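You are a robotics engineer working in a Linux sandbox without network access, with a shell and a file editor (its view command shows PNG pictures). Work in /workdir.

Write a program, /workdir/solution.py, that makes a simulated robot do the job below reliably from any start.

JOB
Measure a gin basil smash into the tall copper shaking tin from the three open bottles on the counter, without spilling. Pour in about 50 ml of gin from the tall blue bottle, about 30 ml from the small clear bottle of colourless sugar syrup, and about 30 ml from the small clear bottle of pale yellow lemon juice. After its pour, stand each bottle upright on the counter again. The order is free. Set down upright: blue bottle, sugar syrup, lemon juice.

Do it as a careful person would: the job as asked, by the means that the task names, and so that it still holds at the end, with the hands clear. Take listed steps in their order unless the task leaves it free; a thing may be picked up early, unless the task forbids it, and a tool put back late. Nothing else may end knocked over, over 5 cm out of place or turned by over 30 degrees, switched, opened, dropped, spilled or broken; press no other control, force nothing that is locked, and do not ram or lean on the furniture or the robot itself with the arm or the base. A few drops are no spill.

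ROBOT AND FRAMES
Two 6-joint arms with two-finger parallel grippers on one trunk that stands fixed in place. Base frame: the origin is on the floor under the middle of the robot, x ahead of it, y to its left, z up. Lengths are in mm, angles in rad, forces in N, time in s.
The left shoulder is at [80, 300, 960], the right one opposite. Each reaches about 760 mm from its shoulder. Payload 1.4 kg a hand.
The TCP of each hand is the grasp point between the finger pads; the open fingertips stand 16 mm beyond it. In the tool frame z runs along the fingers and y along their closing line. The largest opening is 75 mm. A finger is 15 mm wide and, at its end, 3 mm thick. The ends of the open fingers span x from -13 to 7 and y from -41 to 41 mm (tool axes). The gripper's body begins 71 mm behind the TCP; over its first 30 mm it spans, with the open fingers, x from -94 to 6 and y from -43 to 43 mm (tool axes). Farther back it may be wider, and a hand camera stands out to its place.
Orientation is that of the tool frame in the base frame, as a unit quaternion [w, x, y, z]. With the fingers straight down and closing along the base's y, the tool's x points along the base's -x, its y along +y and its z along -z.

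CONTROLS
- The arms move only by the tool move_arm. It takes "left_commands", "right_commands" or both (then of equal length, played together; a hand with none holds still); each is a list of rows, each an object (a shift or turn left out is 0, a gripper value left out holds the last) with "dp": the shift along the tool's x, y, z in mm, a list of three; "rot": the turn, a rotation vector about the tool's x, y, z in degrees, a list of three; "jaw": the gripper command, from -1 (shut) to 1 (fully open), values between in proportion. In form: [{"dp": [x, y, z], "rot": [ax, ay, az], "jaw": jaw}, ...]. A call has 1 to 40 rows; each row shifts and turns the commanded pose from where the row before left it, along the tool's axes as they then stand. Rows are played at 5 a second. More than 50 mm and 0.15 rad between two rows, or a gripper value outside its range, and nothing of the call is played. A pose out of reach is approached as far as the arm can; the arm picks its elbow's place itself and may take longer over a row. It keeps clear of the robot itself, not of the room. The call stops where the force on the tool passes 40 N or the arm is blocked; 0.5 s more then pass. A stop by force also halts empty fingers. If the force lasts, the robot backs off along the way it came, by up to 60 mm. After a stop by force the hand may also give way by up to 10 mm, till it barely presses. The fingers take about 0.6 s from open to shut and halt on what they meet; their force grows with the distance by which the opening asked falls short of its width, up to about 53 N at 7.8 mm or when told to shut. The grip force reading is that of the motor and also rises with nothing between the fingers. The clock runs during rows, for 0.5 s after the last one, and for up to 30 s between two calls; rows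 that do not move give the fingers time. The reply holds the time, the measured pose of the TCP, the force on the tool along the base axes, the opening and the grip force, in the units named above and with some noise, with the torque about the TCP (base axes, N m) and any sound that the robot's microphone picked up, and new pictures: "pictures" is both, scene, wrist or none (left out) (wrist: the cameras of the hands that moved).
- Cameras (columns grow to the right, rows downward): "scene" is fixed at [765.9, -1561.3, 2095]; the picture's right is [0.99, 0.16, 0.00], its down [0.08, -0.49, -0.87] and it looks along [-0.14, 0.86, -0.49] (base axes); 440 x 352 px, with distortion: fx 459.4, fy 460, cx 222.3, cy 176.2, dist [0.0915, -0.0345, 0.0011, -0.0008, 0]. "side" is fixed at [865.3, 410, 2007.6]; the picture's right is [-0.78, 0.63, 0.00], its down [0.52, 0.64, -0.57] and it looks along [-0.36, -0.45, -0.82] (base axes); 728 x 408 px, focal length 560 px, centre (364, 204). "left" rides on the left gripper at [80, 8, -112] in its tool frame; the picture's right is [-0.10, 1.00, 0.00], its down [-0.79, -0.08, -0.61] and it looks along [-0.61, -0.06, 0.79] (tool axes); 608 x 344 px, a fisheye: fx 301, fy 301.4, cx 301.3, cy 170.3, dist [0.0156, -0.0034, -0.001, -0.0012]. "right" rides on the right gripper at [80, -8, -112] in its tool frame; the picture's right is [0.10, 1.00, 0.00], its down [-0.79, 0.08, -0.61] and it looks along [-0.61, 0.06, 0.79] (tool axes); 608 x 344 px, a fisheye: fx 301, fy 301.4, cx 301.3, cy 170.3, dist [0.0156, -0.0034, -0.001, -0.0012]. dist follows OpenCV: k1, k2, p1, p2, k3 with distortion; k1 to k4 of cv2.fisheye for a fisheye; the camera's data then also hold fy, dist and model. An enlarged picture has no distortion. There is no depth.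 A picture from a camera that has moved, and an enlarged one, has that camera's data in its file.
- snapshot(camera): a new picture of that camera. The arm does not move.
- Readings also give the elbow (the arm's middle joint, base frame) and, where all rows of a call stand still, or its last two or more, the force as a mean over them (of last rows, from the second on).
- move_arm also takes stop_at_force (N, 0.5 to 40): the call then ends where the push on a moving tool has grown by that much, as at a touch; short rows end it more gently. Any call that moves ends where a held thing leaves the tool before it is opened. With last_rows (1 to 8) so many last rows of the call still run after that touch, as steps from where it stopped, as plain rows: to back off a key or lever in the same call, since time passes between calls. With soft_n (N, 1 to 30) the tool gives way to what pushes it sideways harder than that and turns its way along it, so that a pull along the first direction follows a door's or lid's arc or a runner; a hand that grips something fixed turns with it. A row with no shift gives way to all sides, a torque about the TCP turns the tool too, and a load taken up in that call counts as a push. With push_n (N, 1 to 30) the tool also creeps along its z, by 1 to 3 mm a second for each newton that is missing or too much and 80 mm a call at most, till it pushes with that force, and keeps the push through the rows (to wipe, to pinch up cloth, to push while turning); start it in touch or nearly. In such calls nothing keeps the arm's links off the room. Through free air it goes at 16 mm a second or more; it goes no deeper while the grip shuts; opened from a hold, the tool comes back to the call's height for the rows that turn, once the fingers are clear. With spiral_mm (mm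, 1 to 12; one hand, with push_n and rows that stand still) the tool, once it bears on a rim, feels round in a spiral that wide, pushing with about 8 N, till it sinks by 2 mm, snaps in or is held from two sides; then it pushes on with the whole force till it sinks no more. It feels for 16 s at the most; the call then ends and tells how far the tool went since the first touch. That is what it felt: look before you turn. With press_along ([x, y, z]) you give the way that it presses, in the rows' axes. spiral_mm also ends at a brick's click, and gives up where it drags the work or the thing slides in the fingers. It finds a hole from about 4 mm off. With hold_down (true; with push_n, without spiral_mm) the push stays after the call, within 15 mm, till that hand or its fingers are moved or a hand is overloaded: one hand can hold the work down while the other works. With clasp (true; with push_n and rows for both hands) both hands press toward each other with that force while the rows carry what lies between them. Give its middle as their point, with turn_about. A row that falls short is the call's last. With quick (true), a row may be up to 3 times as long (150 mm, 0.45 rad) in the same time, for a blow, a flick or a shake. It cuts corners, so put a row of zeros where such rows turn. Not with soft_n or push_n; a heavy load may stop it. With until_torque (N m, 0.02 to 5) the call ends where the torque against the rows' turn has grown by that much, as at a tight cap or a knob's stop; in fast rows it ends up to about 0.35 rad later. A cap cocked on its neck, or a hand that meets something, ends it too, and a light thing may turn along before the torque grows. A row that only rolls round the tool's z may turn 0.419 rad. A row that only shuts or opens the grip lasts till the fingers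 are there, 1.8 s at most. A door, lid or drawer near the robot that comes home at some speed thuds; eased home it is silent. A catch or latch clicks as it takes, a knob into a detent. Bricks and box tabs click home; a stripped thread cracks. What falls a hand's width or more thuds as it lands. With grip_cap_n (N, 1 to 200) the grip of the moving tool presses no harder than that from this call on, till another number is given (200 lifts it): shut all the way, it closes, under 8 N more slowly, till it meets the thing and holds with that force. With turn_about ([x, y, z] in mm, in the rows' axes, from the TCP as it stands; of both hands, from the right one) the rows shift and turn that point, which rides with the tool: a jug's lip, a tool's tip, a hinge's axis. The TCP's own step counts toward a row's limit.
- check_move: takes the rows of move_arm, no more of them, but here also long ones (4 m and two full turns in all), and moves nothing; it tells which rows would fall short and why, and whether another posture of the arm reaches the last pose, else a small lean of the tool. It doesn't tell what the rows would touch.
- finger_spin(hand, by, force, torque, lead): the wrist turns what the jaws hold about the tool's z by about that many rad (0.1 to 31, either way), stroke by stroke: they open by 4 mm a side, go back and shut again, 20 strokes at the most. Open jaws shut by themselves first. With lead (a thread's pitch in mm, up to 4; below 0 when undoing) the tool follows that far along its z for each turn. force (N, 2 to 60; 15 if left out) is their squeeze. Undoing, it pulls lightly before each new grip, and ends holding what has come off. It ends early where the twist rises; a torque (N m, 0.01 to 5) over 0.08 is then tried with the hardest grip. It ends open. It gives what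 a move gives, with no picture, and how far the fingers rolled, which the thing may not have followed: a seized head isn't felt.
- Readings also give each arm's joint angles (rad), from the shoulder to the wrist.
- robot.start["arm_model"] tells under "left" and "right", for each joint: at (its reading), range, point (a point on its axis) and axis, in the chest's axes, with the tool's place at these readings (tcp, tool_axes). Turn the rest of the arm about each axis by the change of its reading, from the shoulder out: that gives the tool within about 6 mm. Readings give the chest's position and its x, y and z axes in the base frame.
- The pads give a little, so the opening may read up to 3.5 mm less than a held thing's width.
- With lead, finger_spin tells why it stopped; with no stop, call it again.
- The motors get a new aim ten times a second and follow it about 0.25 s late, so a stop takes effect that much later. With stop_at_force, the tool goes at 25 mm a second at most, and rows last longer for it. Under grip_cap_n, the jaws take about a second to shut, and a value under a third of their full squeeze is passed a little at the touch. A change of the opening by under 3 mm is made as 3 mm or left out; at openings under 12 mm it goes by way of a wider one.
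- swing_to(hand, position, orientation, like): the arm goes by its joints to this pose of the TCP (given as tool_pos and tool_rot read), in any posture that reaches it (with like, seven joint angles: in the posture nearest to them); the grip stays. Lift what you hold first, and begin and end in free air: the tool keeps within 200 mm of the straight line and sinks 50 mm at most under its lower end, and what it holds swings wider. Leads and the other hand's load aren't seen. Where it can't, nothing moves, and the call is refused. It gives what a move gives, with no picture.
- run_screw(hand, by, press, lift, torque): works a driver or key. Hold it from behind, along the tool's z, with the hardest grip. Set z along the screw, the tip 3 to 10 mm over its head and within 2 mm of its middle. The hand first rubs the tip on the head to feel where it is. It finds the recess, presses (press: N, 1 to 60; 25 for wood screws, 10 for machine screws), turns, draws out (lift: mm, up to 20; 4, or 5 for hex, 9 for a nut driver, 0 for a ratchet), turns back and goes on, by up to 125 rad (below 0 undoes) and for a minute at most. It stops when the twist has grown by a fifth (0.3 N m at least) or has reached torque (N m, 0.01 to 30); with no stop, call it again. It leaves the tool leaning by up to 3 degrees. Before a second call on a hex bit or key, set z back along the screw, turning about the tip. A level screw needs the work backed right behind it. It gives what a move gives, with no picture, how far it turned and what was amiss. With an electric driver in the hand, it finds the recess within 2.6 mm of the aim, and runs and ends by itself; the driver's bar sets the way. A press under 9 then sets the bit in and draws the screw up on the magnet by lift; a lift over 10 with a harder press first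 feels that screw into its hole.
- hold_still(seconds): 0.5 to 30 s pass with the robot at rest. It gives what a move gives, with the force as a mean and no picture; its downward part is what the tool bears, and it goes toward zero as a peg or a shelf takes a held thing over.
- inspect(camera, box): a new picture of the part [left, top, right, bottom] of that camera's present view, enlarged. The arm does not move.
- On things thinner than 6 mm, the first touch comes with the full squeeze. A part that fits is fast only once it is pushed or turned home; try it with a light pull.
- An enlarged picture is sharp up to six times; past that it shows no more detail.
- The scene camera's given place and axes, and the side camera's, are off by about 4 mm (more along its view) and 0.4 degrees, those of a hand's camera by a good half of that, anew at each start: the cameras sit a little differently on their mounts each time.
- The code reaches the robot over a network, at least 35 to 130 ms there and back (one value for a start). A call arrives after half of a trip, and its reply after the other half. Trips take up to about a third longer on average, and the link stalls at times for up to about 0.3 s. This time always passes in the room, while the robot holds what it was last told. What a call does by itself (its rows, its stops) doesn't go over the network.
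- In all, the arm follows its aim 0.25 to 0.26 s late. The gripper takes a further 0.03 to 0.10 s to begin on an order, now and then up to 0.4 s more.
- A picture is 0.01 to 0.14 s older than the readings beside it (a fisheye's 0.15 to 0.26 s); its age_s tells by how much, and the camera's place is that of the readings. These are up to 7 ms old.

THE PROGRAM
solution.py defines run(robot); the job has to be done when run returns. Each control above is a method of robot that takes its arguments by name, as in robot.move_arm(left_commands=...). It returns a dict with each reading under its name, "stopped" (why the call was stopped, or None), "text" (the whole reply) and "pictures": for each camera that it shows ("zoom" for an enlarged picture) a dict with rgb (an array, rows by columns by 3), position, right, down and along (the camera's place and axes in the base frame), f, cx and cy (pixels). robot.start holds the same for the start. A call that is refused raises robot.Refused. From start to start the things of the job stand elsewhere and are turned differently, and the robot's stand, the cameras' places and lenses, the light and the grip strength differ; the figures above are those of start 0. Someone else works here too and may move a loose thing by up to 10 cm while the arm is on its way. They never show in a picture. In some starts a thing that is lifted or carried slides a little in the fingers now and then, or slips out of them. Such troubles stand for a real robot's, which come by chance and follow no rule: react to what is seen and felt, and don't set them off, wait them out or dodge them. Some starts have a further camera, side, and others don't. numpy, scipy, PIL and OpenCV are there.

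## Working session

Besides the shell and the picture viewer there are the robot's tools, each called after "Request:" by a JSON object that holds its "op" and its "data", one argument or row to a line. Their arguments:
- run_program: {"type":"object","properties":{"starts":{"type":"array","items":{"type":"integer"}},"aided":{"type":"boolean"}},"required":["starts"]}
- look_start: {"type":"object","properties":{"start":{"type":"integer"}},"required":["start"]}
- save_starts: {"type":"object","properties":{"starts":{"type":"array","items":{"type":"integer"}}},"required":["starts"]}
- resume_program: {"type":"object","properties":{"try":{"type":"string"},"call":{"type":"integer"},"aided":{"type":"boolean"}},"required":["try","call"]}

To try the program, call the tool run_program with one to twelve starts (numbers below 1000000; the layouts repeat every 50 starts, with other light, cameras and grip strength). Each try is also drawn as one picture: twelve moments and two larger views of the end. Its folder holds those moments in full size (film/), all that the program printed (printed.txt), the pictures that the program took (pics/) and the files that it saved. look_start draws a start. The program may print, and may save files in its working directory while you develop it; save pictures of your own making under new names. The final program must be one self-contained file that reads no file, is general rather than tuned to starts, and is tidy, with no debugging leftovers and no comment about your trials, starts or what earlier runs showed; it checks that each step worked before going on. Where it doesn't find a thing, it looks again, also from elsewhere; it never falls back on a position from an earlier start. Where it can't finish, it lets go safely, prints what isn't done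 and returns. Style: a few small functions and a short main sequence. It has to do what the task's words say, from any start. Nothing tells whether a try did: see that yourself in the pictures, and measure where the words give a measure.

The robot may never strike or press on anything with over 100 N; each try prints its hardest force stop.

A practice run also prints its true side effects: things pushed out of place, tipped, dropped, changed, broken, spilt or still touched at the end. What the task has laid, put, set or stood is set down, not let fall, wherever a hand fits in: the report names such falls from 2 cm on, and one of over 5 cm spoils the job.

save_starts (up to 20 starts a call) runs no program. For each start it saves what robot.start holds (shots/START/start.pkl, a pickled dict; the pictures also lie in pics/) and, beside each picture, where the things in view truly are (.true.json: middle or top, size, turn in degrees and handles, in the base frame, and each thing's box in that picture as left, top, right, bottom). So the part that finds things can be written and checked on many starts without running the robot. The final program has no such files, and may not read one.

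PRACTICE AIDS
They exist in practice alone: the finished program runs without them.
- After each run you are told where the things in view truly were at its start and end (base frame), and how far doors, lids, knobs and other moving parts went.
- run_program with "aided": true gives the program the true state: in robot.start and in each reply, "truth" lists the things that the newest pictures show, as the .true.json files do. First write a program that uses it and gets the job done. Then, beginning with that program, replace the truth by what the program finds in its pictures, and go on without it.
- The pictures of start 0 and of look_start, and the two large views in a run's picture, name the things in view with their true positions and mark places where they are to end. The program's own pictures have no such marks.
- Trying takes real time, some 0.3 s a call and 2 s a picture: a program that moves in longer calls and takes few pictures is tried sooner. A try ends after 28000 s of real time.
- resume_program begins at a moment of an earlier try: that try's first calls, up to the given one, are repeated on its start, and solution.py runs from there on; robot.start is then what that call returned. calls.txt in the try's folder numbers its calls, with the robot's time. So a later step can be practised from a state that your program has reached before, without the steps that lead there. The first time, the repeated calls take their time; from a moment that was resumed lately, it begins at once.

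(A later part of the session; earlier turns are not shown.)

View /workdir/v/a.png

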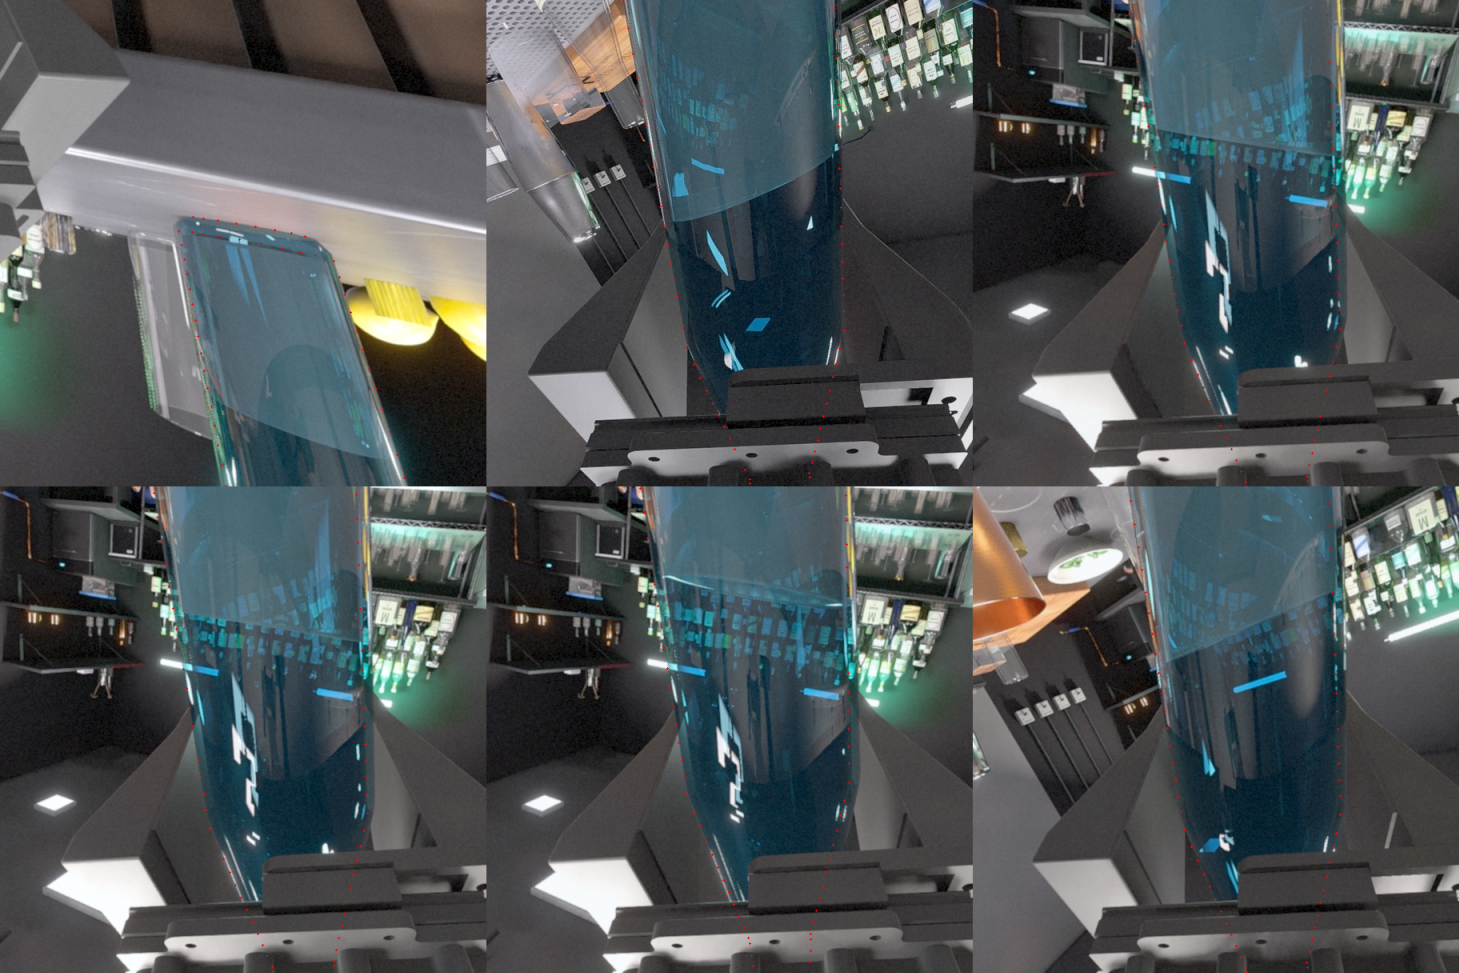

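```bash
cd /workdir; cat mk.sh; wc -l src/*.py; cat src/a_geo.py src/b_plan.py
```

```text
cd /workdir/src; cat $(for n in "$@"; do echo $n.py; done) > ../solution.py
  125 src/a_geo.py
  117 src/b_plan.py
  105 src/c_hand.py
   37 src/d_cam.py
   88 src/e_fit.py
   42 src/f_find.py
   43 src/g_level.py
  101 src/h_steps.py
   18 src/x_collect.py
   22 src/x_dev.py
   24 src/x_main.py
   74 src/x_pour.py
   30 src/x_t.py
  826 total
import contextlib

import cv2
import numpy as np
from numpy.linalg import inv
from scipy.sparse.csgraph import shortest_path
from scipy.spatial.transform import Rotation

UP = np.array([0.0, 0.0, 1.0])
COUNTER = 940.0                      # height of the counter top
CLUTTER = 150.0                      # height of the glassware at the back of the counter
SHOULDER = {"left": np.array([60.0, 300.0, 960.0]), "right": np.array([60.0, -300.0, 960.0])}

# Outlines as (radius, height), in mm.
SHAPE = {"gin": np.array([(27.5, 0), (32.5, 5), (32.5, 139), (14.6, 217), (13, 281)]),
         "syrup": np.array([(24.5, 0), (29, 5), (29, 84.5), (14.4, 142), (13.1, 197)]),
         "lemon": np.array([(24.5, 0), (29, 5), (29, 102.5), (14.3, 145), (13.4, 197)]),
         "tin": np.array([(29, 0), (31, 3), (38.4, 110), (43.2, 175)])}
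BORE = {"gin": (29.7, 7.7), "syrup": (26.5, 7.7), "lemon": (26.5, 7.7)}     # the liquid's radius, and the height of its floor
MASS = {"gin": 0.6, "syrup": 0.33, "lemon": 0.33}
DOSE = {"gin": 50.0, "syrup": 30.0, "lemon": 30.0}

# The arm: link lengths, the wrist's centre in the tool frame, joint limits and give (rad per N m).
UPPER, FORE, FORE_BEND, WRIST_LINK = 264.0, 252.2, 0.240, 74.0
WRIST = np.array([-44.0, 0.0, -166.4])
LOW = np.radians([-140, -78, 27, -74, 8, -112])
HIGH = np.radians([140, 112, 170, 84, 172, 112])
GIVE = 1 / np.array([80.0, 80.0, 70.0, 10.0, 10.0, 10.0])


# ---------------------------------------------------------------- poses and kinematics

def unit(v):
    return v / np.linalg.norm(v, axis=-1, keepdims=True)


def dot(a, b):
    return np.sum(a * b, axis=-1)


def vec(*parts):
    return np.stack(np.broadcast_arrays(*parts), axis=-1).astype(float)


def heading(angle):
    return vec(np.cos(angle), np.sin(angle), 0)


def bearing(v):
    return np.arctan2(v[..., 1], v[..., 0])


def pose(shift=(0, 0, 0), turn=(0, 0, 0)):
    """4 x 4 poses from shifts and rotation vectors."""
    shift, turn = np.broadcast_arrays(np.asarray(shift, float), np.asarray(turn, float))
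    T = np.zeros(shift.shape[:-1] + (4, 4))
    T[..., :3, :3] = Rotation.from_rotvec(turn.reshape(-1, 3).copy()).as_matrix().reshape(shift.shape + (3,))
    T[..., :3, 3], T[..., 3, 3] = shift, 1
    return T


def turn_of(T):
    return Rotation.from_matrix(T[..., :3, :3].reshape(-1, 3, 3)).as_rotvec().reshape(T.shape[:-2] + (3,))


def carry(T, points):
    """Points (n x 3) of the frames T in the frame that T is given in."""
    return points @ np.swapaxes(T[..., :3, :3], -1, -2) + T[..., None, :3, 3]


def between(A, B, n):
    """n evenly spaced poses after A, up to B."""
    s = np.linspace(0, 1, n + 1)[1:, None]
    T = A[..., None, :, :] @ pose(turn=s * turn_of(inv(A) @ B)[..., None, :])
    T[..., :3, 3] = (1 - s) * A[..., None, :3, 3] + s * B[..., None, :3, 3]
    return T


def sampled(stops, pace, rows):
    """Poses along straight lines through the stops, about pace mm apart."""
    steps = inv(stops[:-1]) @ stops[1:]
    lengths = np.maximum(np.linalg.norm(steps[:, :3, 3], axis=1), 280 * np.linalg.norm(turn_of(steps), axis=1))
    return np.concatenate([between(A, B, max(rows, int(np.ceil(length / pace)))) for A, B, length in zip(stops, stops[1:], lengths)])


def joints_for(side, T):
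    """Joint angles, elbow up, for tool poses; NaN where out of reach."""
    w = carry(T, WRIST[None])[..., 0, :] - SHOULDER[side]
    out, z = heading(bearing(w)), T[..., :3, 2]
    left = np.cross(UP, out)
    link = unit(z - left * dot(z, left)[..., None])
    axis = np.cross(left, link)
    p = w - WRIST_LINK * link - 20 * out
    far, rise = np.linalg.norm(p, axis=-1), np.arctan2(p[..., 2], dot(p, out))
    with np.errstate(invalid="ignore"):
        upper = rise + np.arccos((UPPER ** 2 + far ** 2 - FORE ** 2) / (2 * UPPER * far))
        fore = rise - np.arccos((FORE ** 2 + far ** 2 - UPPER ** 2) / (2 * FORE * far)) - FORE_BEND
    return vec(bearing(w), np.pi / 2 - upper, upper - fore, fore - np.arctan2(link[..., 2], dot(link, out)),
               np.arccos(dot(z, left)), np.arctan2(-dot(T[..., :3, 1], axis), dot(T[..., :3, 0], axis)))


def arm_at(side, q):
    """The tool's pose, and a point and the axis of each joint, at joint angles q."""
    out = heading(q[..., 0])
    left = np.cross(UP, out)
    def sloping(a):
        return np.cos(a)[..., None] * out - np.sin(a)[..., None] * UP
    slope = q[..., 1] + q[..., 2] - np.pi / 2
    top = SHOULDER[side] + 20 * out
    elbow = top + UPPER * sloping(q[..., 1] - np.pi / 2)
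    end, link = elbow + FORE * sloping(slope - FORE_BEND), sloping(slope + q[..., 3])
    wrist, axis = end + WRIST_LINK * link, np.cross(left, link)
    z = np.sin(q[..., 4, None]) * link + np.cos(q[..., 4, None]) * left
    T = pose(wrist)
    T[..., :3, :3] = np.stack([axis, np.cross(z, axis), z], axis=-1)
    T = T @ pose(turn=vec(0, 0, q[..., 5])) @ pose(-WRIST)
    points = np.stack([top - 20 * out, top, elbow, end, wrist, wrist], axis=-2)
    return T, points, np.stack([UP + 0 * out, left, left, left, axis, z], axis=-2)


def sag(side, q):
    """How far each joint gives under one kilogram between the fingers."""
    T, points, axes = arm_at(side, q)
    lever = (T[..., None, :3, 3] - points) / 1000
    return GIVE * dot(axes, np.cross(lever, -9.81 * UP))


# ---------------------------------------------------------------- planning

def grip_pose(height, pitch):
    """A bottle's frame (origin at its foot, z up its axis, x away from the hand) in the tool frame."""
    return pose(turn=[0, -np.radians(90 + pitch), 0]) @ pose([-3, 0, -height])


GRIP = {"gin": grip_pose(98, 19), "syrup": grip_pose(64, 19), "lemon": grip_pose(68, 19)}
LOOKING = grip_pose(78, 23)          # like a grip, but farther from the counter
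ROCK = 0.3                           # a held bottle is leant this far to each side to read its level


def lookouts(side, shift=0.0):
    """Two poses from which a hand's camera sees the counter; the hand rests at the last."""
    sign = np.sign(SHOULDER[side][1])
    return [standing(vec(x, sign * y, COUNTER + z), sign * yaw, grip_pose(68, pitch))
            for x, y, z, yaw, pitch in [(237, 206 + shift, 175, -0.5, 45), (285, 362 + shift, 100, -0.6, 38)]]


def hand_balls(gap):
    """Spheres (x, y, z, radius) round the hand and its camera, in the tool frame."""
    finger = [(-3, 0, 8, 8), (-10, 0, -15, 15), (-20, 3, -42, 21), (-10, 9, -72, 21), (-45, 9, -72, 21), (-79, 6, -73, 18)]
    body = [(-44, 0, -88, 30), (-44, 0, -125, 33), (-44, 0, -166, 38), (30, 0, -112, 12), (55, 0, -112, 14), (80, 0, -112, 17)]
    return np.array([(x, s * (y + gap / 2), z, r) for x, y, z, r in finger for s in (-1, 1)] + body)


def bottle_balls(name, grip):
    shape = SHAPE[name]
    heights = np.linspace(shape[:, 0].max() - 8, shape[-1, 1] - 8, 7)
    return np.c_[carry(grip, vec(0, 0, heights)), np.interp(heights, shape[:, 1], shape[:, 0]) + 2]


def clearance(side, T, balls, places, floor=None):
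    """Least distance of arm, hand and load from the things at places; far below zero if out of reach."""
    q = joints_for(side, T)
    reachable = np.all((q > LOW) & (q < HIGH), axis=-1)
    links = arm_at(side, np.nan_to_num(q))[1]
    arm = np.array([(0, 0, 0, 1, 0, 0), (0, 0, 0.25, 0.75, 0, 0), (0, 0, 0.5, 0.5, 0, 0), (0, 0, 0.75, 0.25, 0, 0)]) @ links
    points = np.concatenate([carry(T, balls[:, :3]), arm], axis=-2) - COUNTER * UP
    radii = np.r_[balls[:, 3], 48, 40, 40, 40]
    free = np.full(points.shape[:-1], 500.0)
    for name, place in places.items():
        shape = SHAPE[name]
        away = np.linalg.norm(points[..., :2] - place[:2], axis=-1)
        columns = [(44, 175)] if name == "tin" else [(shape[2, 0], shape[2, 1] + 15), ((shape[2, 0] + shape[3, 0]) / 2, shape[3, 1] - 10), shape[4]]
        for radius, top in columns:
            free = np.minimum(free, np.hypot(np.maximum(away - radius, 0), np.maximum(points[..., 2] - top, 0)))
    if floor is not None:
        free = np.minimum(free, np.hypot(np.maximum(floor - points[..., 0], 0), np.maximum(points[..., 2] - CLUTTER, 0)) + 20)
    return np.where(reachable, (free - radii).min(axis=-1), -1000.0)


def without(places, name):
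    return {k: v for k, v in places.items() if k != name}


def standing(place, yaw, grip):
    """The tool's pose that holds a bottle upright at place."""
    return pose(place, vec(0, 0, yaw)) @ inv(grip)


def plan_reach(side, name, places, grip, avoid=np.inf):
    """The direction from which the open hand best reaches a bottle's place, and the room it has."""
    swerve = np.radians(np.arange(-55, 56, 5))
    yaw = bearing(places[name] - SHOULDER[side]) + swerve
    line = places[name] - heading(yaw)[:, None] * np.linspace(-4, 100, 5)[:, None]
    room = clearance(side, standing(line, yaw[:, None], grip), hand_balls(75), without(places, name)).min(axis=-1)
    best = np.argmax(np.minimum(room, 45) - 12 * swerve ** 2 - 30 * np.maximum(1 - np.abs(yaw - avoid) / 0.9, 0))
    return yaw[best], room[best]


def tilted(name, grip, lip, yaw, toward, tilt):
    """The tool's pose that tilts a bottle toward a bearing, with the middle of its mouth at lip."""
    return pose(lip, np.cross(UP, heading(toward)) * np.asarray(tilt)[..., None]) @ standing(-SHAPE[name][-1, 1] * UP, yaw, grip)


def rocked(T, angle):
    """The tool's pose after a turn of the last joint alone."""
    return T @ pose(WRIST, angle * UP) @ pose(-WRIST)


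def plan_pour(side, name, places, grip):
    """The best way to pour into the tin: (lip, yaw, toward), the upright pose before it, and the room it has."""
    tin = places["tin"]
    swerve, way, rise, short = (a.ravel() for a in np.meshgrid(
        np.radians(np.arange(-50, 51, 10)), np.radians([-105, -90, -75, -60, 60, 75, 90, 105]), [50, 65, 80, 95], [10, 20]))
    yaw = bearing(tin - SHOULDER[side]) + swerve
    lip = tin + (175 + rise[:, None]) * UP - short[:, None] * heading(yaw + way)
    steps = np.stack([tilted(name, grip, lip, yaw, yaw + way, np.radians(t)) for t in (70, 84, 98)], axis=1)
    spot = steps[:, 1, :3, 3] - SHOULDER[side]
    spot = SHOULDER[side] + heading(bearing(spot)) * np.minimum(np.linalg.norm(spot[:, :2], axis=1), 540)[:, None]
    spot[:, 2] = COUNTER + CLUTTER + rise - 40
    ready = standing(spot, yaw, grip)
    path = np.concatenate([np.stack([rocked(ready, -ROCK), rocked(ready, ROCK)], axis=1), between(ready, steps[:, 0], 4), steps[:, 1:]], axis=1)
    balls = np.r_[hand_balls(2 * SHAPE[name][2, 0]), bottle_balls(name, grip)]
    room = clearance(side, path, balls, without(places, name), floor=tin[0] + 50).min(axis=-1)
    best = np.argmax(np.minimum(room, 25) - 0.25 * rise - 0.4 * short - 8 * np.abs(way) - 3 * swerve ** 2)
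    return (lip[best], yaw[best], yaw[best] + way[best]), ready[best], room[best]


def plan_route(side, start, end, balls, places, grip):
    """Poses to pass through from start to end, by way of upright poses in front of the shoulder."""
    radius, yaw, lift = (a.ravel() for a in np.meshgrid([250, 340, 440], np.radians(np.arange(-50, 51, 20)), [50, 215]))
    spots = SHOULDER[side] * [1, 1, 0] + radius[:, None] * heading(yaw) + (COUNTER + lift[:, None]) * UP
    stops = np.concatenate([[start, end], standing(spots, yaw, grip)])
    a, b = np.triu_indices(len(stops), 1)
    paths = between(stops[a], stops[b], 8)[:, :-1]
    room = clearance(side, paths, balls, places, floor=600)
    cost = np.zeros((len(stops), len(stops)))
    cost[a, b] = 80 + np.linalg.norm(stops[a, :3, 3] - stops[b, :3, 3], axis=1) + (np.maximum(45 - room, 0) ** 2).sum(axis=1)
    previous = shortest_path(cost, directed=False, indices=1, return_predecessors=True)[1]
    route = [previous[0]]
    while route[-1] != 1:
        route.append(previous[route[-1]])
    return stops[route]
```

```bash
cd /workdir; cat src/c_hand.py src/d_cam.py src/e_fit.py src/f_find.py
```

```text
# ---------------------------------------------------------------- moving a hand

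class Trouble(Exception):
    """A step did not work."""


def skewed(T, error):
    """Tool poses rolled, pitched and raised by the three parts of error."""
    out = pose(turn=error[1] * unit(np.cross(UP, T[..., :3, 2]))) @ T @ pose(turn=error[0] * UP)
    out[..., :3, 3] = T[..., :3, 3] + error[2] * UP
    return out


class Hand:
    """One arm. Its goal is the true pose wanted; its command allows for sag, friction and the readings' error."""

    def __init__(self, robot, side):
        self.robot, self.side, self.reply = robot, side, robot.start
        self.goal = self.command = self.reading()
        self.load, self.trim, self.error = 0.0, np.zeros(6), np.zeros(3)
        self.lens = carried(robot.start["pictures"][side], inv(self.reading()))
        self.grip = None        # the held bottle's frame in the tool frame

    def reading(self):
        w, x, y, z = self.reply[self.side + "_tool_rot"]
        return pose(self.reply[self.side + "_tool_pos"], Rotation.from_quat([x, y, z, w]).as_rotvec())

    def measured(self):
        return skewed(self.reading(), self.error)

    def holds(self):
        return 45 < self.reply[self.side + "_finger_gap"] < 70

    def joints(self, poses):
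        return joints_for(self.side, skewed(poses, -self.error))

    def play(self, commands, jaw=None):
        steps = inv(np.concatenate([[self.command], commands[:-1]])) @ commands
        rows = [{"dp": s[:3, 3].tolist(), "rot": np.degrees(turn_of(s)).tolist()} for s in steps]
        if jaw is not None:
            rows[0]["jaw"] = jaw
        for first in range(0, len(rows), 40):
            self.reply = self.robot.move_arm(**{self.side + "_commands": rows[first:first + 40]})
            note(self.reply)  # dev
            if self.reply["stopped"]:
                why = self.reply["stopped"]
                self.take_up()
                raise Trouble(why)
        self.command = commands[-1]

    def take_up(self):
        """After a stop, command the pose at which the tool has come to rest."""
        self.reply = self.robot.hold_still(seconds=1)
        self.load, self.trim, self.goal = self.load * self.holds(), np.zeros(6), self.measured()
        q = self.joints(self.goal)
        self.command = self.reading() if np.isnan(q).any() else arm_at(self.side, q - self.load * sag(self.side, q))[0]
        with contextlib.suppress(self.robot.Refused):
            self.reply = self.robot.swing_to(hand=self.side, position=self.command[:3, 3].tolist(), like=self.reply[self.side + "_joint angles"],
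                                             orientation=np.roll(Rotation.from_matrix(self.command[:3, :3]).as_quat(), 1).tolist())

    def follow(self, poses, load=None, trim=0.0):
        """One row for each pose, while the load and the trim change evenly to their new values."""
        q = self.joints(np.asarray(poses))
        if np.isnan(q).any():
            raise Trouble("a pose is out of reach")
        load = self.load if load is None else load
        s = np.linspace(0, 1, len(q) + 1)[1:, None]
        q = q - (self.load + s * (load - self.load)) * sag(self.side, q) + self.trim + s * (trim - self.trim)
        self.goal, self.load, self.trim = poses[-1], load, trim + np.zeros(6)
        self.play(arm_at(self.side, q)[0])

    def go(self, *stops, pace=22.0, rows=2, **options):
        """Move in straight lines through the stops, by about pace mm a row."""
        self.follow(sampled([self.goal, *stops], pace, rows), **options)

    def settle(self, within=1.5, tries=3):
        """Press on against the joints' friction till the tool is at its goal."""
        for _ in range(tries):
            if np.linalg.norm((self.measured() - self.goal)[:3, 3]) > within:
                lag = np.nan_to_num(self.joints(self.goal) - self.joints(self.measured()))
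                self.go(self.goal, trim=np.clip(self.trim + lag, -0.06, 0.06))

    def set_jaw(self, jaw):
        self.play(np.array([self.command] * 4), jaw=jaw)

    def correct(self, seen):
        """Learn the readings' error from the pose at which a standing thing was seen; gives its true place."""
        in_tool = inv(self.measured()) @ seen
        self.goal = skewed(self.goal, -self.error)
        ahead = self.goal[:3, 2]
        axes = np.c_[ahead, unit(np.cross(UP, ahead))]
        self.error[:2] += np.linalg.solve(axes[:2], np.cross(seen[:3, 2], UP)[:2])
        self.error[2] += COUNTER - (self.measured() @ in_tool)[2, 3]
        self.goal = skewed(self.goal, self.error)
        return (self.measured() @ in_tool)[:3, 3]

    def look(self, points=None):
        """A picture from this hand's camera, enlarged to the points if given, with the camera's pose corrected."""
        if points is None:
            picture = self.robot.snapshot(camera=self.side)["pictures"][self.side]
        else:
            picture = enlarge(self.robot, self.side, carried(self.lens, self.measured()), points)
        return carried(picture, self.measured() @ inv(self.reading()))


# ---------------------------------------------------------------- seeing

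def view_of(picture):
    """A picture's camera pose: x to the picture's right, y down, z along the view."""
    T = pose(picture["position"])
    T[:3, :3] = np.column_stack([picture["right"], picture["down"], picture["along"]])
    return T


def project(picture, points):
    """Pixels of points in the base frame; the small lens terms beyond the first are left out."""
    p = (points - picture["position"]) @ view_of(picture)[:3, :3]
    off = np.maximum(np.hypot(p[..., 0], p[..., 1]), 1e-6)
    r = np.arctan2(off, p[..., 2]) if picture.get("model") == "fisheye" else off / np.maximum(p[..., 2], 1)
    r = r * (1 + picture.get("dist", [0])[0] * np.minimum(r, 1.5) ** 2)
    return p[..., :2] * (picture["f"] * r / off)[..., None] + [picture["cx"], picture["cy"]]


def carried(picture, T):
    """The picture with its camera moved by T."""
    T = T @ view_of(picture)
    return dict(picture, right=T[:3, 0], down=T[:3, 1], along=T[:3, 2], position=T[:3, 3])


def enlarge(robot, camera, lens, points):
    """An enlarged picture of the part of a camera's view that holds the points."""
    pixels, size = project(lens, points), lens["rgb"].shape[1::-1]
    low, high = np.clip(pixels.min(axis=0), 0, size).astype(int), np.clip(pixels.max(axis=0), 0, size).astype(int)
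    if min(high - low) < 10:
        raise Trouble("the place is out of the camera's view")
    return robot.inspect(camera=camera, box=low.tolist() + high.tolist())["pictures"]["zoom"]


def box_round(T, radius, low, high):
    return carry(T, vec(*np.meshgrid([-radius, radius], [-radius, radius], [low, (low + high) / 2, high])).reshape(-1, 3))


def circle(radius, height, angles):
    return vec(radius * np.cos(angles), radius * np.sin(angles), height)


def outline(name, eye, place, count=20):
    """Points on the outline of a thing that stands at place, and its direction there, for eyes (n x 3)."""
    shape, eye = SHAPE[name], eye - place
    h = np.tile(np.linspace(8, shape[-1, 1] - 4, count), 2)
    r = np.interp(h, shape[:, 1], shape[:, 0])
    slope = (np.interp(h + 2, shape[:, 1], shape[:, 0]) - np.interp(h - 2, shape[:, 1], shape[:, 0])) / 4
    facing, away, above = bearing(eye)[:, None], np.hypot(eye[:, :1], eye[:, 1:2]), eye[:, 2:]
    round_ = facing + np.repeat([1, -1], count) * np.arccos(np.clip((r + slope * (above - h)) / away, -1, 1))
    points, directions = [circle(r, h, round_)], [circle(slope, 1, round_)]
    near, far = facing + np.linspace(-1, 1, 8), facing + np.linspace(-1, 1, 8) + np.pi
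    rings = [(shape[0], near), (shape[-1], np.where(above > shape[-1, 1], far, near)[:, 1:-1])]
    for ring, angles in rings + [(BORE[name], near) if name in BORE else (shape[-1], near)]:
        points.append(circle(*ring, angles))
        directions.append(heading(angles + np.pi / 2))
    return np.concatenate(points, axis=1) + place, np.concatenate(directions, axis=1)


def edge_maps(picture, length):
    """How clearly each pixel lies on a straight edge of that length, for each of 16 directions."""
    image = np.log(picture["rgb"].astype(np.float32) + 25) @ np.float32([[0.33, 0.5, 0.25], [0.33, -0.5, 0.25], [0.33, 0, -0.5]])
    image = cv2.GaussianBlur(image, (0, 0), 0.5 + length / 14)
    gx, gy = cv2.Sobel(image, -1, 1, 0), cv2.Sobel(image, -1, 0, 1)
    power = (gx ** 2 + gy ** 2).sum(axis=2)
    scale = np.sqrt(cv2.GaussianBlur(power, (0, 0), 1.5) + 2 * np.median(power) + 1e-4)[..., None]
    u, v = np.meshgrid(*[np.arange(-int(2 * length), int(2 * length) + 1)] * 2)
    maps = []
    for a in np.arange(16) * np.pi / 16:
        c, s = float(np.cos(a)), float(np.sin(a))
        kernel = np.exp(-((u * c + v * s) / length) ** 2 / 2 - (v * c - u * s) ** 2)
        maps.append(np.linalg.norm(cv2.filter2D((gy * c - gx * s) / scale, -1, kernel / kernel.sum()), axis=2))
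    return np.array(maps)


def widen(maps, reach):
    """The maps with each edge spread over reach pixels, less what any direction would score there."""
    if reach >= 1:
        disc = cv2.getStructuringElement(cv2.MORPH_ELLIPSE, (2 * int(reach) + 1,) * 2)
        maps = np.array([cv2.dilate(m, disc) for m in maps])
    maps = maps - np.median(maps[::2], axis=0)
    maps[:, [0, -1]] = maps[:, :, [0, -1]] = 0
    return maps


def trace(picture, things, T):
    """The pixels of the outlines of things (name: place) in the frames T, and their directions there."""
    eye = carry(inv(T), np.array([picture["position"]]))[:, 0]
    points, directions = np.concatenate([outline(name, eye, place) for name, place in things.items()], axis=2)
    pixels = project(picture, carry(T, points))
    return pixels, unit(project(picture, carry(T, points + directions)) - pixels)


def edge_score(maps, pixels, directions):
    turn = np.rint(bearing(directions) * len(maps) / np.pi).astype(int) % len(maps)
    u, v = np.moveaxis(np.clip(np.rint(pixels), 0, np.array(maps.shape[:0:-1]) - 1).astype(int), -1, 0)
    return maps[turn, v, u].mean(axis=-1)


def fit(picture, things, guess, pivot, bounds, count=10000, maps=None):
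    """The pose at which a thing's outline fits a picture best, and how well. It differs from the guess by
    shifts along and turns (degrees) about the pivot's axes, within the bounds."""
    zoom = picture["f"] / np.linalg.norm(guess[:3, 3] + 80 * guess[:3, 2] - picture["position"])
    if maps is None:
        maps = edge_maps(picture, np.clip(3.5 * zoom, 3, 10))
    def moved(x):
        return pivot @ pose(x[:, :3] * bounds[:3], np.radians(x[:, 3:] * bounds[3:])) @ inv(pivot) @ guess
    pixels, directions = trace(picture, things, moved(np.r_[np.zeros((1, 6)), 0.01 * np.eye(6)]))
    across = dot(pixels[1:] - pixels[0], directions[0, :, ::-1] * [1, -1]) / (0.01 * zoom)
    rng = np.random.default_rng(0)
    tries = rng.uniform(-1, 1, (count, 6))
    for reach in (2.5, 1.6, 1.0, 0.7, 0.45, 0.3, 0.15, 0.07, 0.03):
        scores = edge_score(widen(maps, reach * zoom), *trace(picture, things, moved(tries))) - 0.02 * dot(tries, tries)
        kept = tries[np.argsort(-scores)[:int(20 + 100 * reach)]]
        spread = inv(across @ across.T / across.shape[1] / (0.4 * reach + 0.03) ** 2 + 9 * np.eye(6))
        steps = rng.multivariate_normal(np.zeros(6), spread, 2000)
        tries = np.r_[kept, np.clip(kept[rng.integers(len(kept), size=2000)] + steps, -1, 1)]
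    return moved(kept[:1])[0], scores.max()


def fit_standing(picture, name, place, doubt, **options):
    """The pose of a thing that stands within doubt of place, as a hand's camera sees it."""
    facing = vec(0, 0, bearing(place - picture["position"]))
    return fit(picture, {name: 0}, pose(place, facing), pose(picture["position"], facing), np.array([doubt, doubt, 14, 7, 9, 0]), **options)


# ---------------------------------------------------------------- finding the things

GRID = vec(*np.meshgrid(np.arange(330, 860, 4), np.arange(-420, 420, 4)), COUNTER).reshape(-1, 3)
TINTED = {"gin": (0, 281), "tin": (30, 175), "lemon": (0, 55)}      # the heights between which a thing has its colour


def tints(picture):
    """How much each pixel has the colour of the gin bottle, of copper and of lemon juice."""
    colour = cv2.GaussianBlur(np.log(picture["rgb"].astype(np.float32) + 10), (0, 0), 1)
    red, yellow = [c - np.median(c) for c in np.moveaxis(-np.diff(colour, axis=2), 2, 0)]
    tint = {"gin": -red, "tin": red - np.abs(yellow - 0.6 * red) / 2, "lemon": np.minimum(yellow - 1.5 * np.abs(red), 1.2 - yellow)}
    return {name: np.clip(t / 0.3 - 0.2, 0, 1) for name, t in tint.items()}


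def tint_score(picture, name, pixels):
    """How well the thing's colour fills these outlines, and no more; where gin or tin hide it, half counts."""
    tint, heights = tints(picture), outline(name, np.array([[1000, 0, 1000]]), 0)[0][0, :, 2]
    pixels = pixels[:, (heights >= TINTED[name][0]) & (heights <= TINTED[name][1])].astype(np.float32)
    centre = pixels.mean(axis=1, keepdims=True)
    def mean(image, scale):
        return cv2.remap(image, centre + scale * (pixels - centre), None, cv2.INTER_NEAREST).mean(axis=1)
    filled = np.maximum(tint[name], np.maximum(tint["gin"], tint["tin"]) / 2)
    return (mean(filled, 0.45) + mean(filled, 0.85)) / 2 - mean(tint[name], 1.3)


def covered(picture, places):
    """The pixels that the things at places fill."""
    mask = np.zeros(picture["rgb"].shape[:2], np.uint8)
    for name, place in places.items():
        rings = [circle(r + 5, h, np.linspace(0, 6, 22)) + place for r, h in SHAPE[name]]
        for pair in zip(rings, rings[1:]):
            cv2.fillConvexPoly(mask, cv2.convexHull(project(picture, np.concatenate(pair)).astype(np.int32)), 1)
    return mask > 0


def evidence(picture, name, known):
    """For each place of the grid, how well a picture shows the thing there, apart from the known things."""
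    pixels, directions = trace(picture, {name: 0}, pose(GRID))
    edges = edge_score(np.where(covered(picture, known), 0.15, widen(edge_maps(picture, 3), 1)), pixels, directions)
    return edges, tint_score(picture, name if name in TINTED else "lemon", pixels)
```

```bash
cd /workdir; cat src/g_level.py src/h_steps.py src/x_dev.py src/x_main.py lib.py; cat t5.py; cat src/x_collect.py
```

```text
# ---------------------------------------------------------------- reading a held bottle

LEVELS = np.arange(14, 125, 0.2)


def level_scores(picture, name, up):
    """How clearly a picture (in the bottle's frame) shows the liquid's edge at each level."""
    ring = circle(BORE[name][0], 0, bearing(picture["position"]) + np.linspace(-1.2, 1.2, 72))
    points = ring + (LEVELS[:, None, None] - (ring @ up / up[2])[:, None]) * UP
    strip = cv2.remap(np.log(picture["rgb"].astype(np.float32) + 25), project(picture, points).astype(np.float32), None, cv2.INTER_LINEAR)
    step = np.gradient(cv2.GaussianBlur(strip, (0, 0), 0.7, sigmaY=2), axis=0)
    along = np.linalg.norm(cv2.blur(step, (11, 1)), axis=2)
    return (along / np.sqrt(cv2.blur((step ** 2).sum(axis=2), (11, 21)) + 2e-5)).mean(axis=1)


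def held_picture(hand, name):
    """A picture of the held bottle, in the tool frame."""
    return carried(hand.look(box_round(hand.measured() @ GRIP[name], 32, 0, 190)), inv(hand.measured()))


def fit_held(pictures, name, grip):
    """The held bottle's frame in the tool frame."""
    pivot = GRIP[name] @ pose(inv(GRIP[name])[:3, 3])
    maps = np.mean([edge_maps(picture, 10) for picture in pictures], axis=0)
    return fit(pictures[0], {name: 0}, grip, pivot, np.array([8, 3, 26, 2, 12, 0]), maps=maps)


def read_level(hand, name, upright):
    pictures, ups = [], []
    for angle in (-ROCK, ROCK):
        hand.go(rocked(upright, angle), pace=15)
        hand.reply = hand.robot.hold_still(seconds=2)
        pictures.append(held_picture(hand, name))
        ups.append(hand.measured()[2, :3])
    grip, score = fit_held(pictures, name, hand.grip)
    scores = np.array([sum(level_scores(carried(picture, inv(grip)), name, up @ grip[:3, :3] + [0, lean, 0]) for picture, up in zip(pictures, ups))
                       for lean in np.linspace(-0.07, 0.07, 9)]) / 2
    level = LEVELS[scores.max(axis=0).argmax()]
    LOG.append(dict(tag='level', name=name, side=hand.side, pictures=pictures, ups=ups, grip=grip, level=level, t=hand.reply['t'], tool=hand.measured()))  # dev
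    print('  level %.1f score %.2f/%.2f lean %d fit %.2f' % (level, scores.max(), scores[:, np.abs(LEVELS - level) > 3].max(), scores.max(axis=1).argmax() - 4, score), (inv(GRIP[name]) @ grip @ pose(inv(GRIP[name])[:3, 3]))[:3, 3] - inv(GRIP[name])[:3, 3], np.degrees(turn_of(inv(GRIP[name]) @ grip)))  # dev
    return level, grip


# ---------------------------------------------------------------- the steps

def travel(hand, end, places, name=None):
    """Move to a pose round the things on the counter, with the named bottle in the hand or with none."""
    balls = hand_balls(75) if name is None else np.r_[hand_balls(60), bottle_balls(name, hand.grip)]
    hand.go(*plan_route(hand.side, hand.goal, end, balls, without(places, name), GRIP[name or "syrup"]))


def look_at(hand, name, places):
    """Find a standing bottle exactly, from close by."""
    picture = hand.look(box_round(pose(places[name]), 50, -25, SHAPE[name][-1, 1] + 10))
    seen, score = fit_standing(picture, name, places[name], 25)
    keep('stand', picture, name=name, B=seen, place=places[name], tool=hand.measured()); old = places[name]  # dev
    if score < 0.25:
        raise Trouble("the bottle is not standing where it was")
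    places[name] = hand.correct(seen)
    print('  look', name, hand.side, round(float(score), 2), places[name] - old, np.degrees(hand.error[:2]), round(hand.error[2], 1))  # dev


def pick(hand, name, places, yaw):
    grip = GRIP[name]
    travel(hand, standing(places[name] - 125 * heading(yaw), yaw, LOOKING), places)
    look_at(hand, name, places)
    hand.go(standing(places[name] - 45 * heading(yaw), yaw, grip))
    hand.settle()
    guess = pose(places[name], yaw * UP)
    picture = hand.look(box_round(guess, 40, -10, 190))
    seen, score = fit(picture, {name: 0}, guess, guess @ pose(70 * UP), np.array([5, 10, 5, 2, 2, 0]), 4000)
    keep('near', picture, name=name, B=seen, guess=guess, tool=hand.measured()); print('  near', round(float(score), 2), (inv(guess) @ seen @ pose(70 * UP))[:3, 3])  # dev
    places[name] = np.r_[(seen @ pose(70 * UP))[:2, 3], COUNTER]
    hand.go(standing(places[name], yaw, grip), pace=10, trim=hand.trim)
    hand.settle()
    hand.set_jaw(-1)
    if not hand.holds():
        raise Trouble("the fingers closed on nothing")
    hand.grip = grip
    hand.go(pose(40 * UP) @ hand.goal, load=MASS[name], rows=10)


def put(hand, name, places, yaw):
    travel(hand, standing(places[name] + 40 * UP, yaw, hand.grip), places, name)
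    picture = held_picture(hand, name)  # dev
    LOG.append(dict(tag='hover', name=name, side=hand.side, pictures=[picture], grip=hand.grip))  # dev
    hand.go(standing(places[name], yaw, hand.grip), load=0, rows=12)
    hand.set_jaw(1)
    hand.grip = None
    hand.go(pose(-60 * heading(yaw)) @ hand.goal, standing(places[name] - 125 * heading(yaw), yaw, LOOKING), pace=15)
    look_at(hand, name, places)


def retained(name, tilts):
    """How many ml stay in a bottle at these tilts."""
    shape, (bore, floor) = SHAPE[name], BORE[name]
    heights = np.arange(floor, shape[-1, 1])
    r = np.interp(heights, shape[:, 1], shape[:, 0]) - shape[2, 0] + bore
    c = np.clip((r[-1] - (shape[-1, 1] - heights) / np.tan(tilts)[:, None]) / r, -1, 1)
    return (r ** 2 * (np.arccos(c) - c * np.sqrt(1 - c ** 2))).sum(axis=1) / 1000


def tilt_for(name, volume, amount):
    """The tilt at which one tip pours about that amount from a bottle that holds volume."""
    tilts = np.radians(np.arange(105, 60, -0.5))
    excess = (amount + np.sqrt(amount ** 2 + 4 * amount * SLUGGISH[name])) / 2
    return np.interp(volume - excess, retained(name, tilts), tilts)


SLUGGISH = {"gin": 150, "syrup": 60, "lemon": 60}


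def tip(hand, name, way, ready, tilt):
    """Tip the bottle over the tin for a moment, and bring it upright again."""
    low = tilt - 0.35
    def arc(angles):
        return tilted(name, hand.grip, *way, angles)
    hand.go(ready, arc(low - 0.15), arc(low))
    lag = (hand.measured() - hand.goal)[:3, 3]; turn = np.degrees(np.arccos((hand.measured() @ hand.grip)[2, 2]) - low)  # dev
    hand.follow(np.concatenate([arc(tilt - 0.35 * np.array([0.8, 0.6, 0.43, 0.29, 0.17, 0.08, 0.02, 0, 0, 0, 0, 0, 0, 0.15, 0.4, 0.7])),
                                sampled([arc(tilt - 0.35 * 0.7), arc(low), ready], 22, 1)]))
    return lag, turn


def dose(hand, name, places):
    way, ready, room = plan_pour(hand.side, name, places, hand.grip)
    print('  lip', way[0] - places['tin'], np.degrees(way[2] - way[1]), round(room))  # dev
    travel(hand, ready, places, name)
    area = np.pi * BORE[name][0] ** 2 / 1000
    volume = area * (read_level(hand, name, ready)[0] - BORE[name][1])
    goal, offset = volume - DOSE[name], np.radians(-1.5)
    for _ in range(8):
        rest = volume - goal
        if rest < 2:
            break
        tilt = tilt_for(name, volume, min(rest, max(8, rest / 2))) + offset
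        lag, turn = tip(hand, name, way, ready, tilt)
        after = area * (read_level(hand, name, ready)[0] - BORE[name][1])
        print('  TIP', name, 'vol %.1f tilt %.2f offset %.2f want %.1f got %.1f' % (volume, np.degrees(tilt), np.degrees(offset), min(rest, max(8, rest / 2)), volume - after), lag, round(turn, 1))  # dev
        LOG.append(dict(tag='tip', name=name, tilt=tilt, lag=lag, turn=turn))  # dev
        offset = np.clip(tilt - tilt_for(name, volume, max(volume - after, 0.3)), -0.1, 0.12)
        volume = after


import pickle, time
np.set_printoptions(precision=1, suppress=True, linewidth=200)
NAMES={'gin':'gin bottle','syrup':'sugar syrup bottle','lemon':'lemon juice bottle','tin':'copper tin'}
TRUE = {}
LOG = []
def note(r):
    if r.get('stopped'): print('   note', r.get('t'), r['stopped'])
    extra = [l for l in r['text'].split('\n') if any(w in l for w in ('sound', 'thud', 'heard', 'short'))]
    if extra: print('   note', r.get('t'), extra)
    for t in r.get('truth', []):
        for k, n in NAMES.items():
            if t['name'] == n:
                TRUE[k] = t
def true_places():
    return {k: np.array(t['centre'][:2] + [COUNTER]) for k, t in TRUE.items()}
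def keep(tag, picture, **more):
    if picture is not None:
        LOG.append(dict(tag=tag, pic=picture, true=dict(TRUE), **more))
def dump():
    pickle.dump(LOG, open('log.pkl', 'wb'))


def run(robot):
    note(robot.start)
    hands = {s: Hand(robot, s) for s in SHOULDER}
    P = true_places()
    try:
        for s, h in hands.items(): h.go(*lookouts(s))
        for name in DOSE:
            grip = GRIP[name]
            note(robot.snapshot(camera='scene')); P2 = true_places()
            print('moved', {k: P2[k] - P[k] for k in P if np.abs(P2[k] - P[k]).max() > 20}); P = P2
            plans = {s: min(plan_reach(s, name, P, grip)[1], plan_pour(s, name, P, grip)[2]) for s in hands}
            s = max(plans, key=plans.get); h = hands[s]; print(name, s, plans)
            if plans[s] < 8: continue
            yaw = plan_reach(s, name, P, grip)[0]
            pick(h, name, P, yaw)
            dose(h, name, P)
            put(h, name, P, yaw)
            travel(h, lookouts(s)[-1], P)
    except Trouble as e:
        print('TROUBLE', e)
    finally:
        dump()
import pickle,glob,sys,cv2,numpy as np
from mont import mont
def src(*names):
    return ''.join(open('/workdir/src/'+n+'.py').read() for n in names)
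def logs(pattern):
    for f in sorted(glob.glob('/workdir/runs/'+pattern+'/log.pkl'),key=lambda f:(f.split('/')[-2][:3],int(f.split('start')[1].split('/')[0]))):
        yield f.split('/')[-2],pickle.load(open(f,'rb'))
def save(ims,nc,name='a',scale=1):
    M=mont(ims,nc)
    if scale!=1: M=cv2.resize(M,None,fx=scale,fy=scale,interpolation=cv2.INTER_AREA)
    cv2.imwrite(f'/workdir/v/{name}.png',M[...,::-1])
def draw(G,pic,name,T,col=(255,0,0),im=None,gamma=.6):
    if im is None: im=(255*(pic['rgb']/255.)**gamma).astype(np.uint8).copy()
    eye=G['carry'](np.linalg.inv(T),np.array([pic['position']]))
    p,d=G['outline'](name,eye,0,40)
    for u,v in G['project'](pic,G['carry'](T,p[0])):
        if abs(u)<5000 and abs(v)<5000: cv2.circle(im,(int(round(u)),int(round(v))),1,col,-1)
    return im
def truepose(G,e,name):
    c=np.array(e['true'][name]['centre'][:2]+[940.])
    return G['pose'](c,[0,0,G['bearing'](c-e['pic']['position'])])
np.set_printoptions(precision=1,suppress=True,linewidth=200)
def rectify(G,pic,T,top,k=4,w=45,gamma=.5,grid=True):
    """view on the silhouette surface: column = radius (signed) of the cylinder whose tangent this is"""
    eye=G['carry'](np.linalg.inv(T),np.array([pic['position']]))[0]
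    r,h=np.meshgrid(np.arange(-w,w,1/k),np.arange(top+10,-15,-1/k))
    a=G['bearing'](eye)+np.arccos(r/np.hypot(*eye[:2]))*-1
    P=G['carry'](T,G['circle'](r,h,a).reshape(-1,3)); px=G['project'](pic,P).reshape(r.shape+(2,)).astype(np.float32)
    im=cv2.remap(pic['rgb'],px[...,0],px[...,1],cv2.INTER_CUBIC); im=(255*(im/255.)**gamma).astype(np.uint8)
    if grid:
        for y in range(0,int(top)+10,10):
            v=int((top+10-y)*k); im[v,::6]=(255,255,0); cv2.putText(im,str(y),(0,v),0,.35,(255,255,0))
        for x in range(-40,41,10): im[::6,int((x+w)*k)]=(255,255,0)
    return im
from lib import *
exec(src('a_geo','b_plan','c_hand','d_cam','e_fit','f_find'))
EV=pickle.load(open('ev.pkl','rb')); shp=(210,133)
def spread(m,r): return cv2.dilate(np.float32(m).reshape(shp),cv2.getStructuringElement(cv2.MORPH_ELLIPSE,(2*r+1,)*2)).ravel()
np.set_printoptions(precision=2)
for k,opts in(('lemon',[(.5,1),(.3,1),(.5,.6),(.8,.5)]),('syrup',[(0,1),(.5,.3),(.3,.3),(.5,.2)])):
 for cs in(('scene','left1','right1'),('scene','left0','right0','left1','right1'),('scene','side','left1','right1')):
  for w,cl in opts:
   for r in (2,):
    out=[]
    for n,(R,known) in EV.items():
        d=np.linalg.norm(GRID-known[k],axis=1); free=np.min([np.linalg.norm(GRID-known[j],axis=1) for j in known if j!=k and (j!='syrup')],axis=0)>60
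        M={c:R[k][c][0]+w*np.minimum(R[k][c][1],cl) for c in cs}
        S=sum(spread(M[c],r)+.1*M[c] for c in cs); out.append(S[d<20].max()-S[(d>40)&free].max())
    print(k,len(cs),w,cl,r,np.sort(out)[:6],np.mean(out).round(2))
def run(robot):
    note(robot.start)
    hands = {s: Hand(robot, s) for s in SHOULDER}
    zone = np.array([(x, y, z) for x in (360, 830) for y in (-400, 400) for z in (940, 1180)], float)
    try:
        for s, h in hands.items():
            h.go(home(s)); h.set_jaw(-1)
            for k, (r, b, yaw, z, pitch) in enumerate([(200, -28, -28, 1120, 45), (240, 15, -35, 1040, 38)]):
                sg = 1 if s == 'left' else -1
                T = standing(SHOULDER[s] * [1, 1, 0] + r * heading(np.radians(sg * b)) + z * UP, np.radians(sg * yaw), grip_pose(68, pitch))
                h.go(T)
                keep('survey', robot.snapshot(camera=s)['pictures'][s], side=s, k=k, tool=h.measured())
            h.go(home(s))
        for c in ('scene', 'side'):
            if c in robot.start['pictures']:
                keep('zone', enlarge(robot, c, robot.start['pictures'][c], zone), cam=c)
    finally:
        dump()
```

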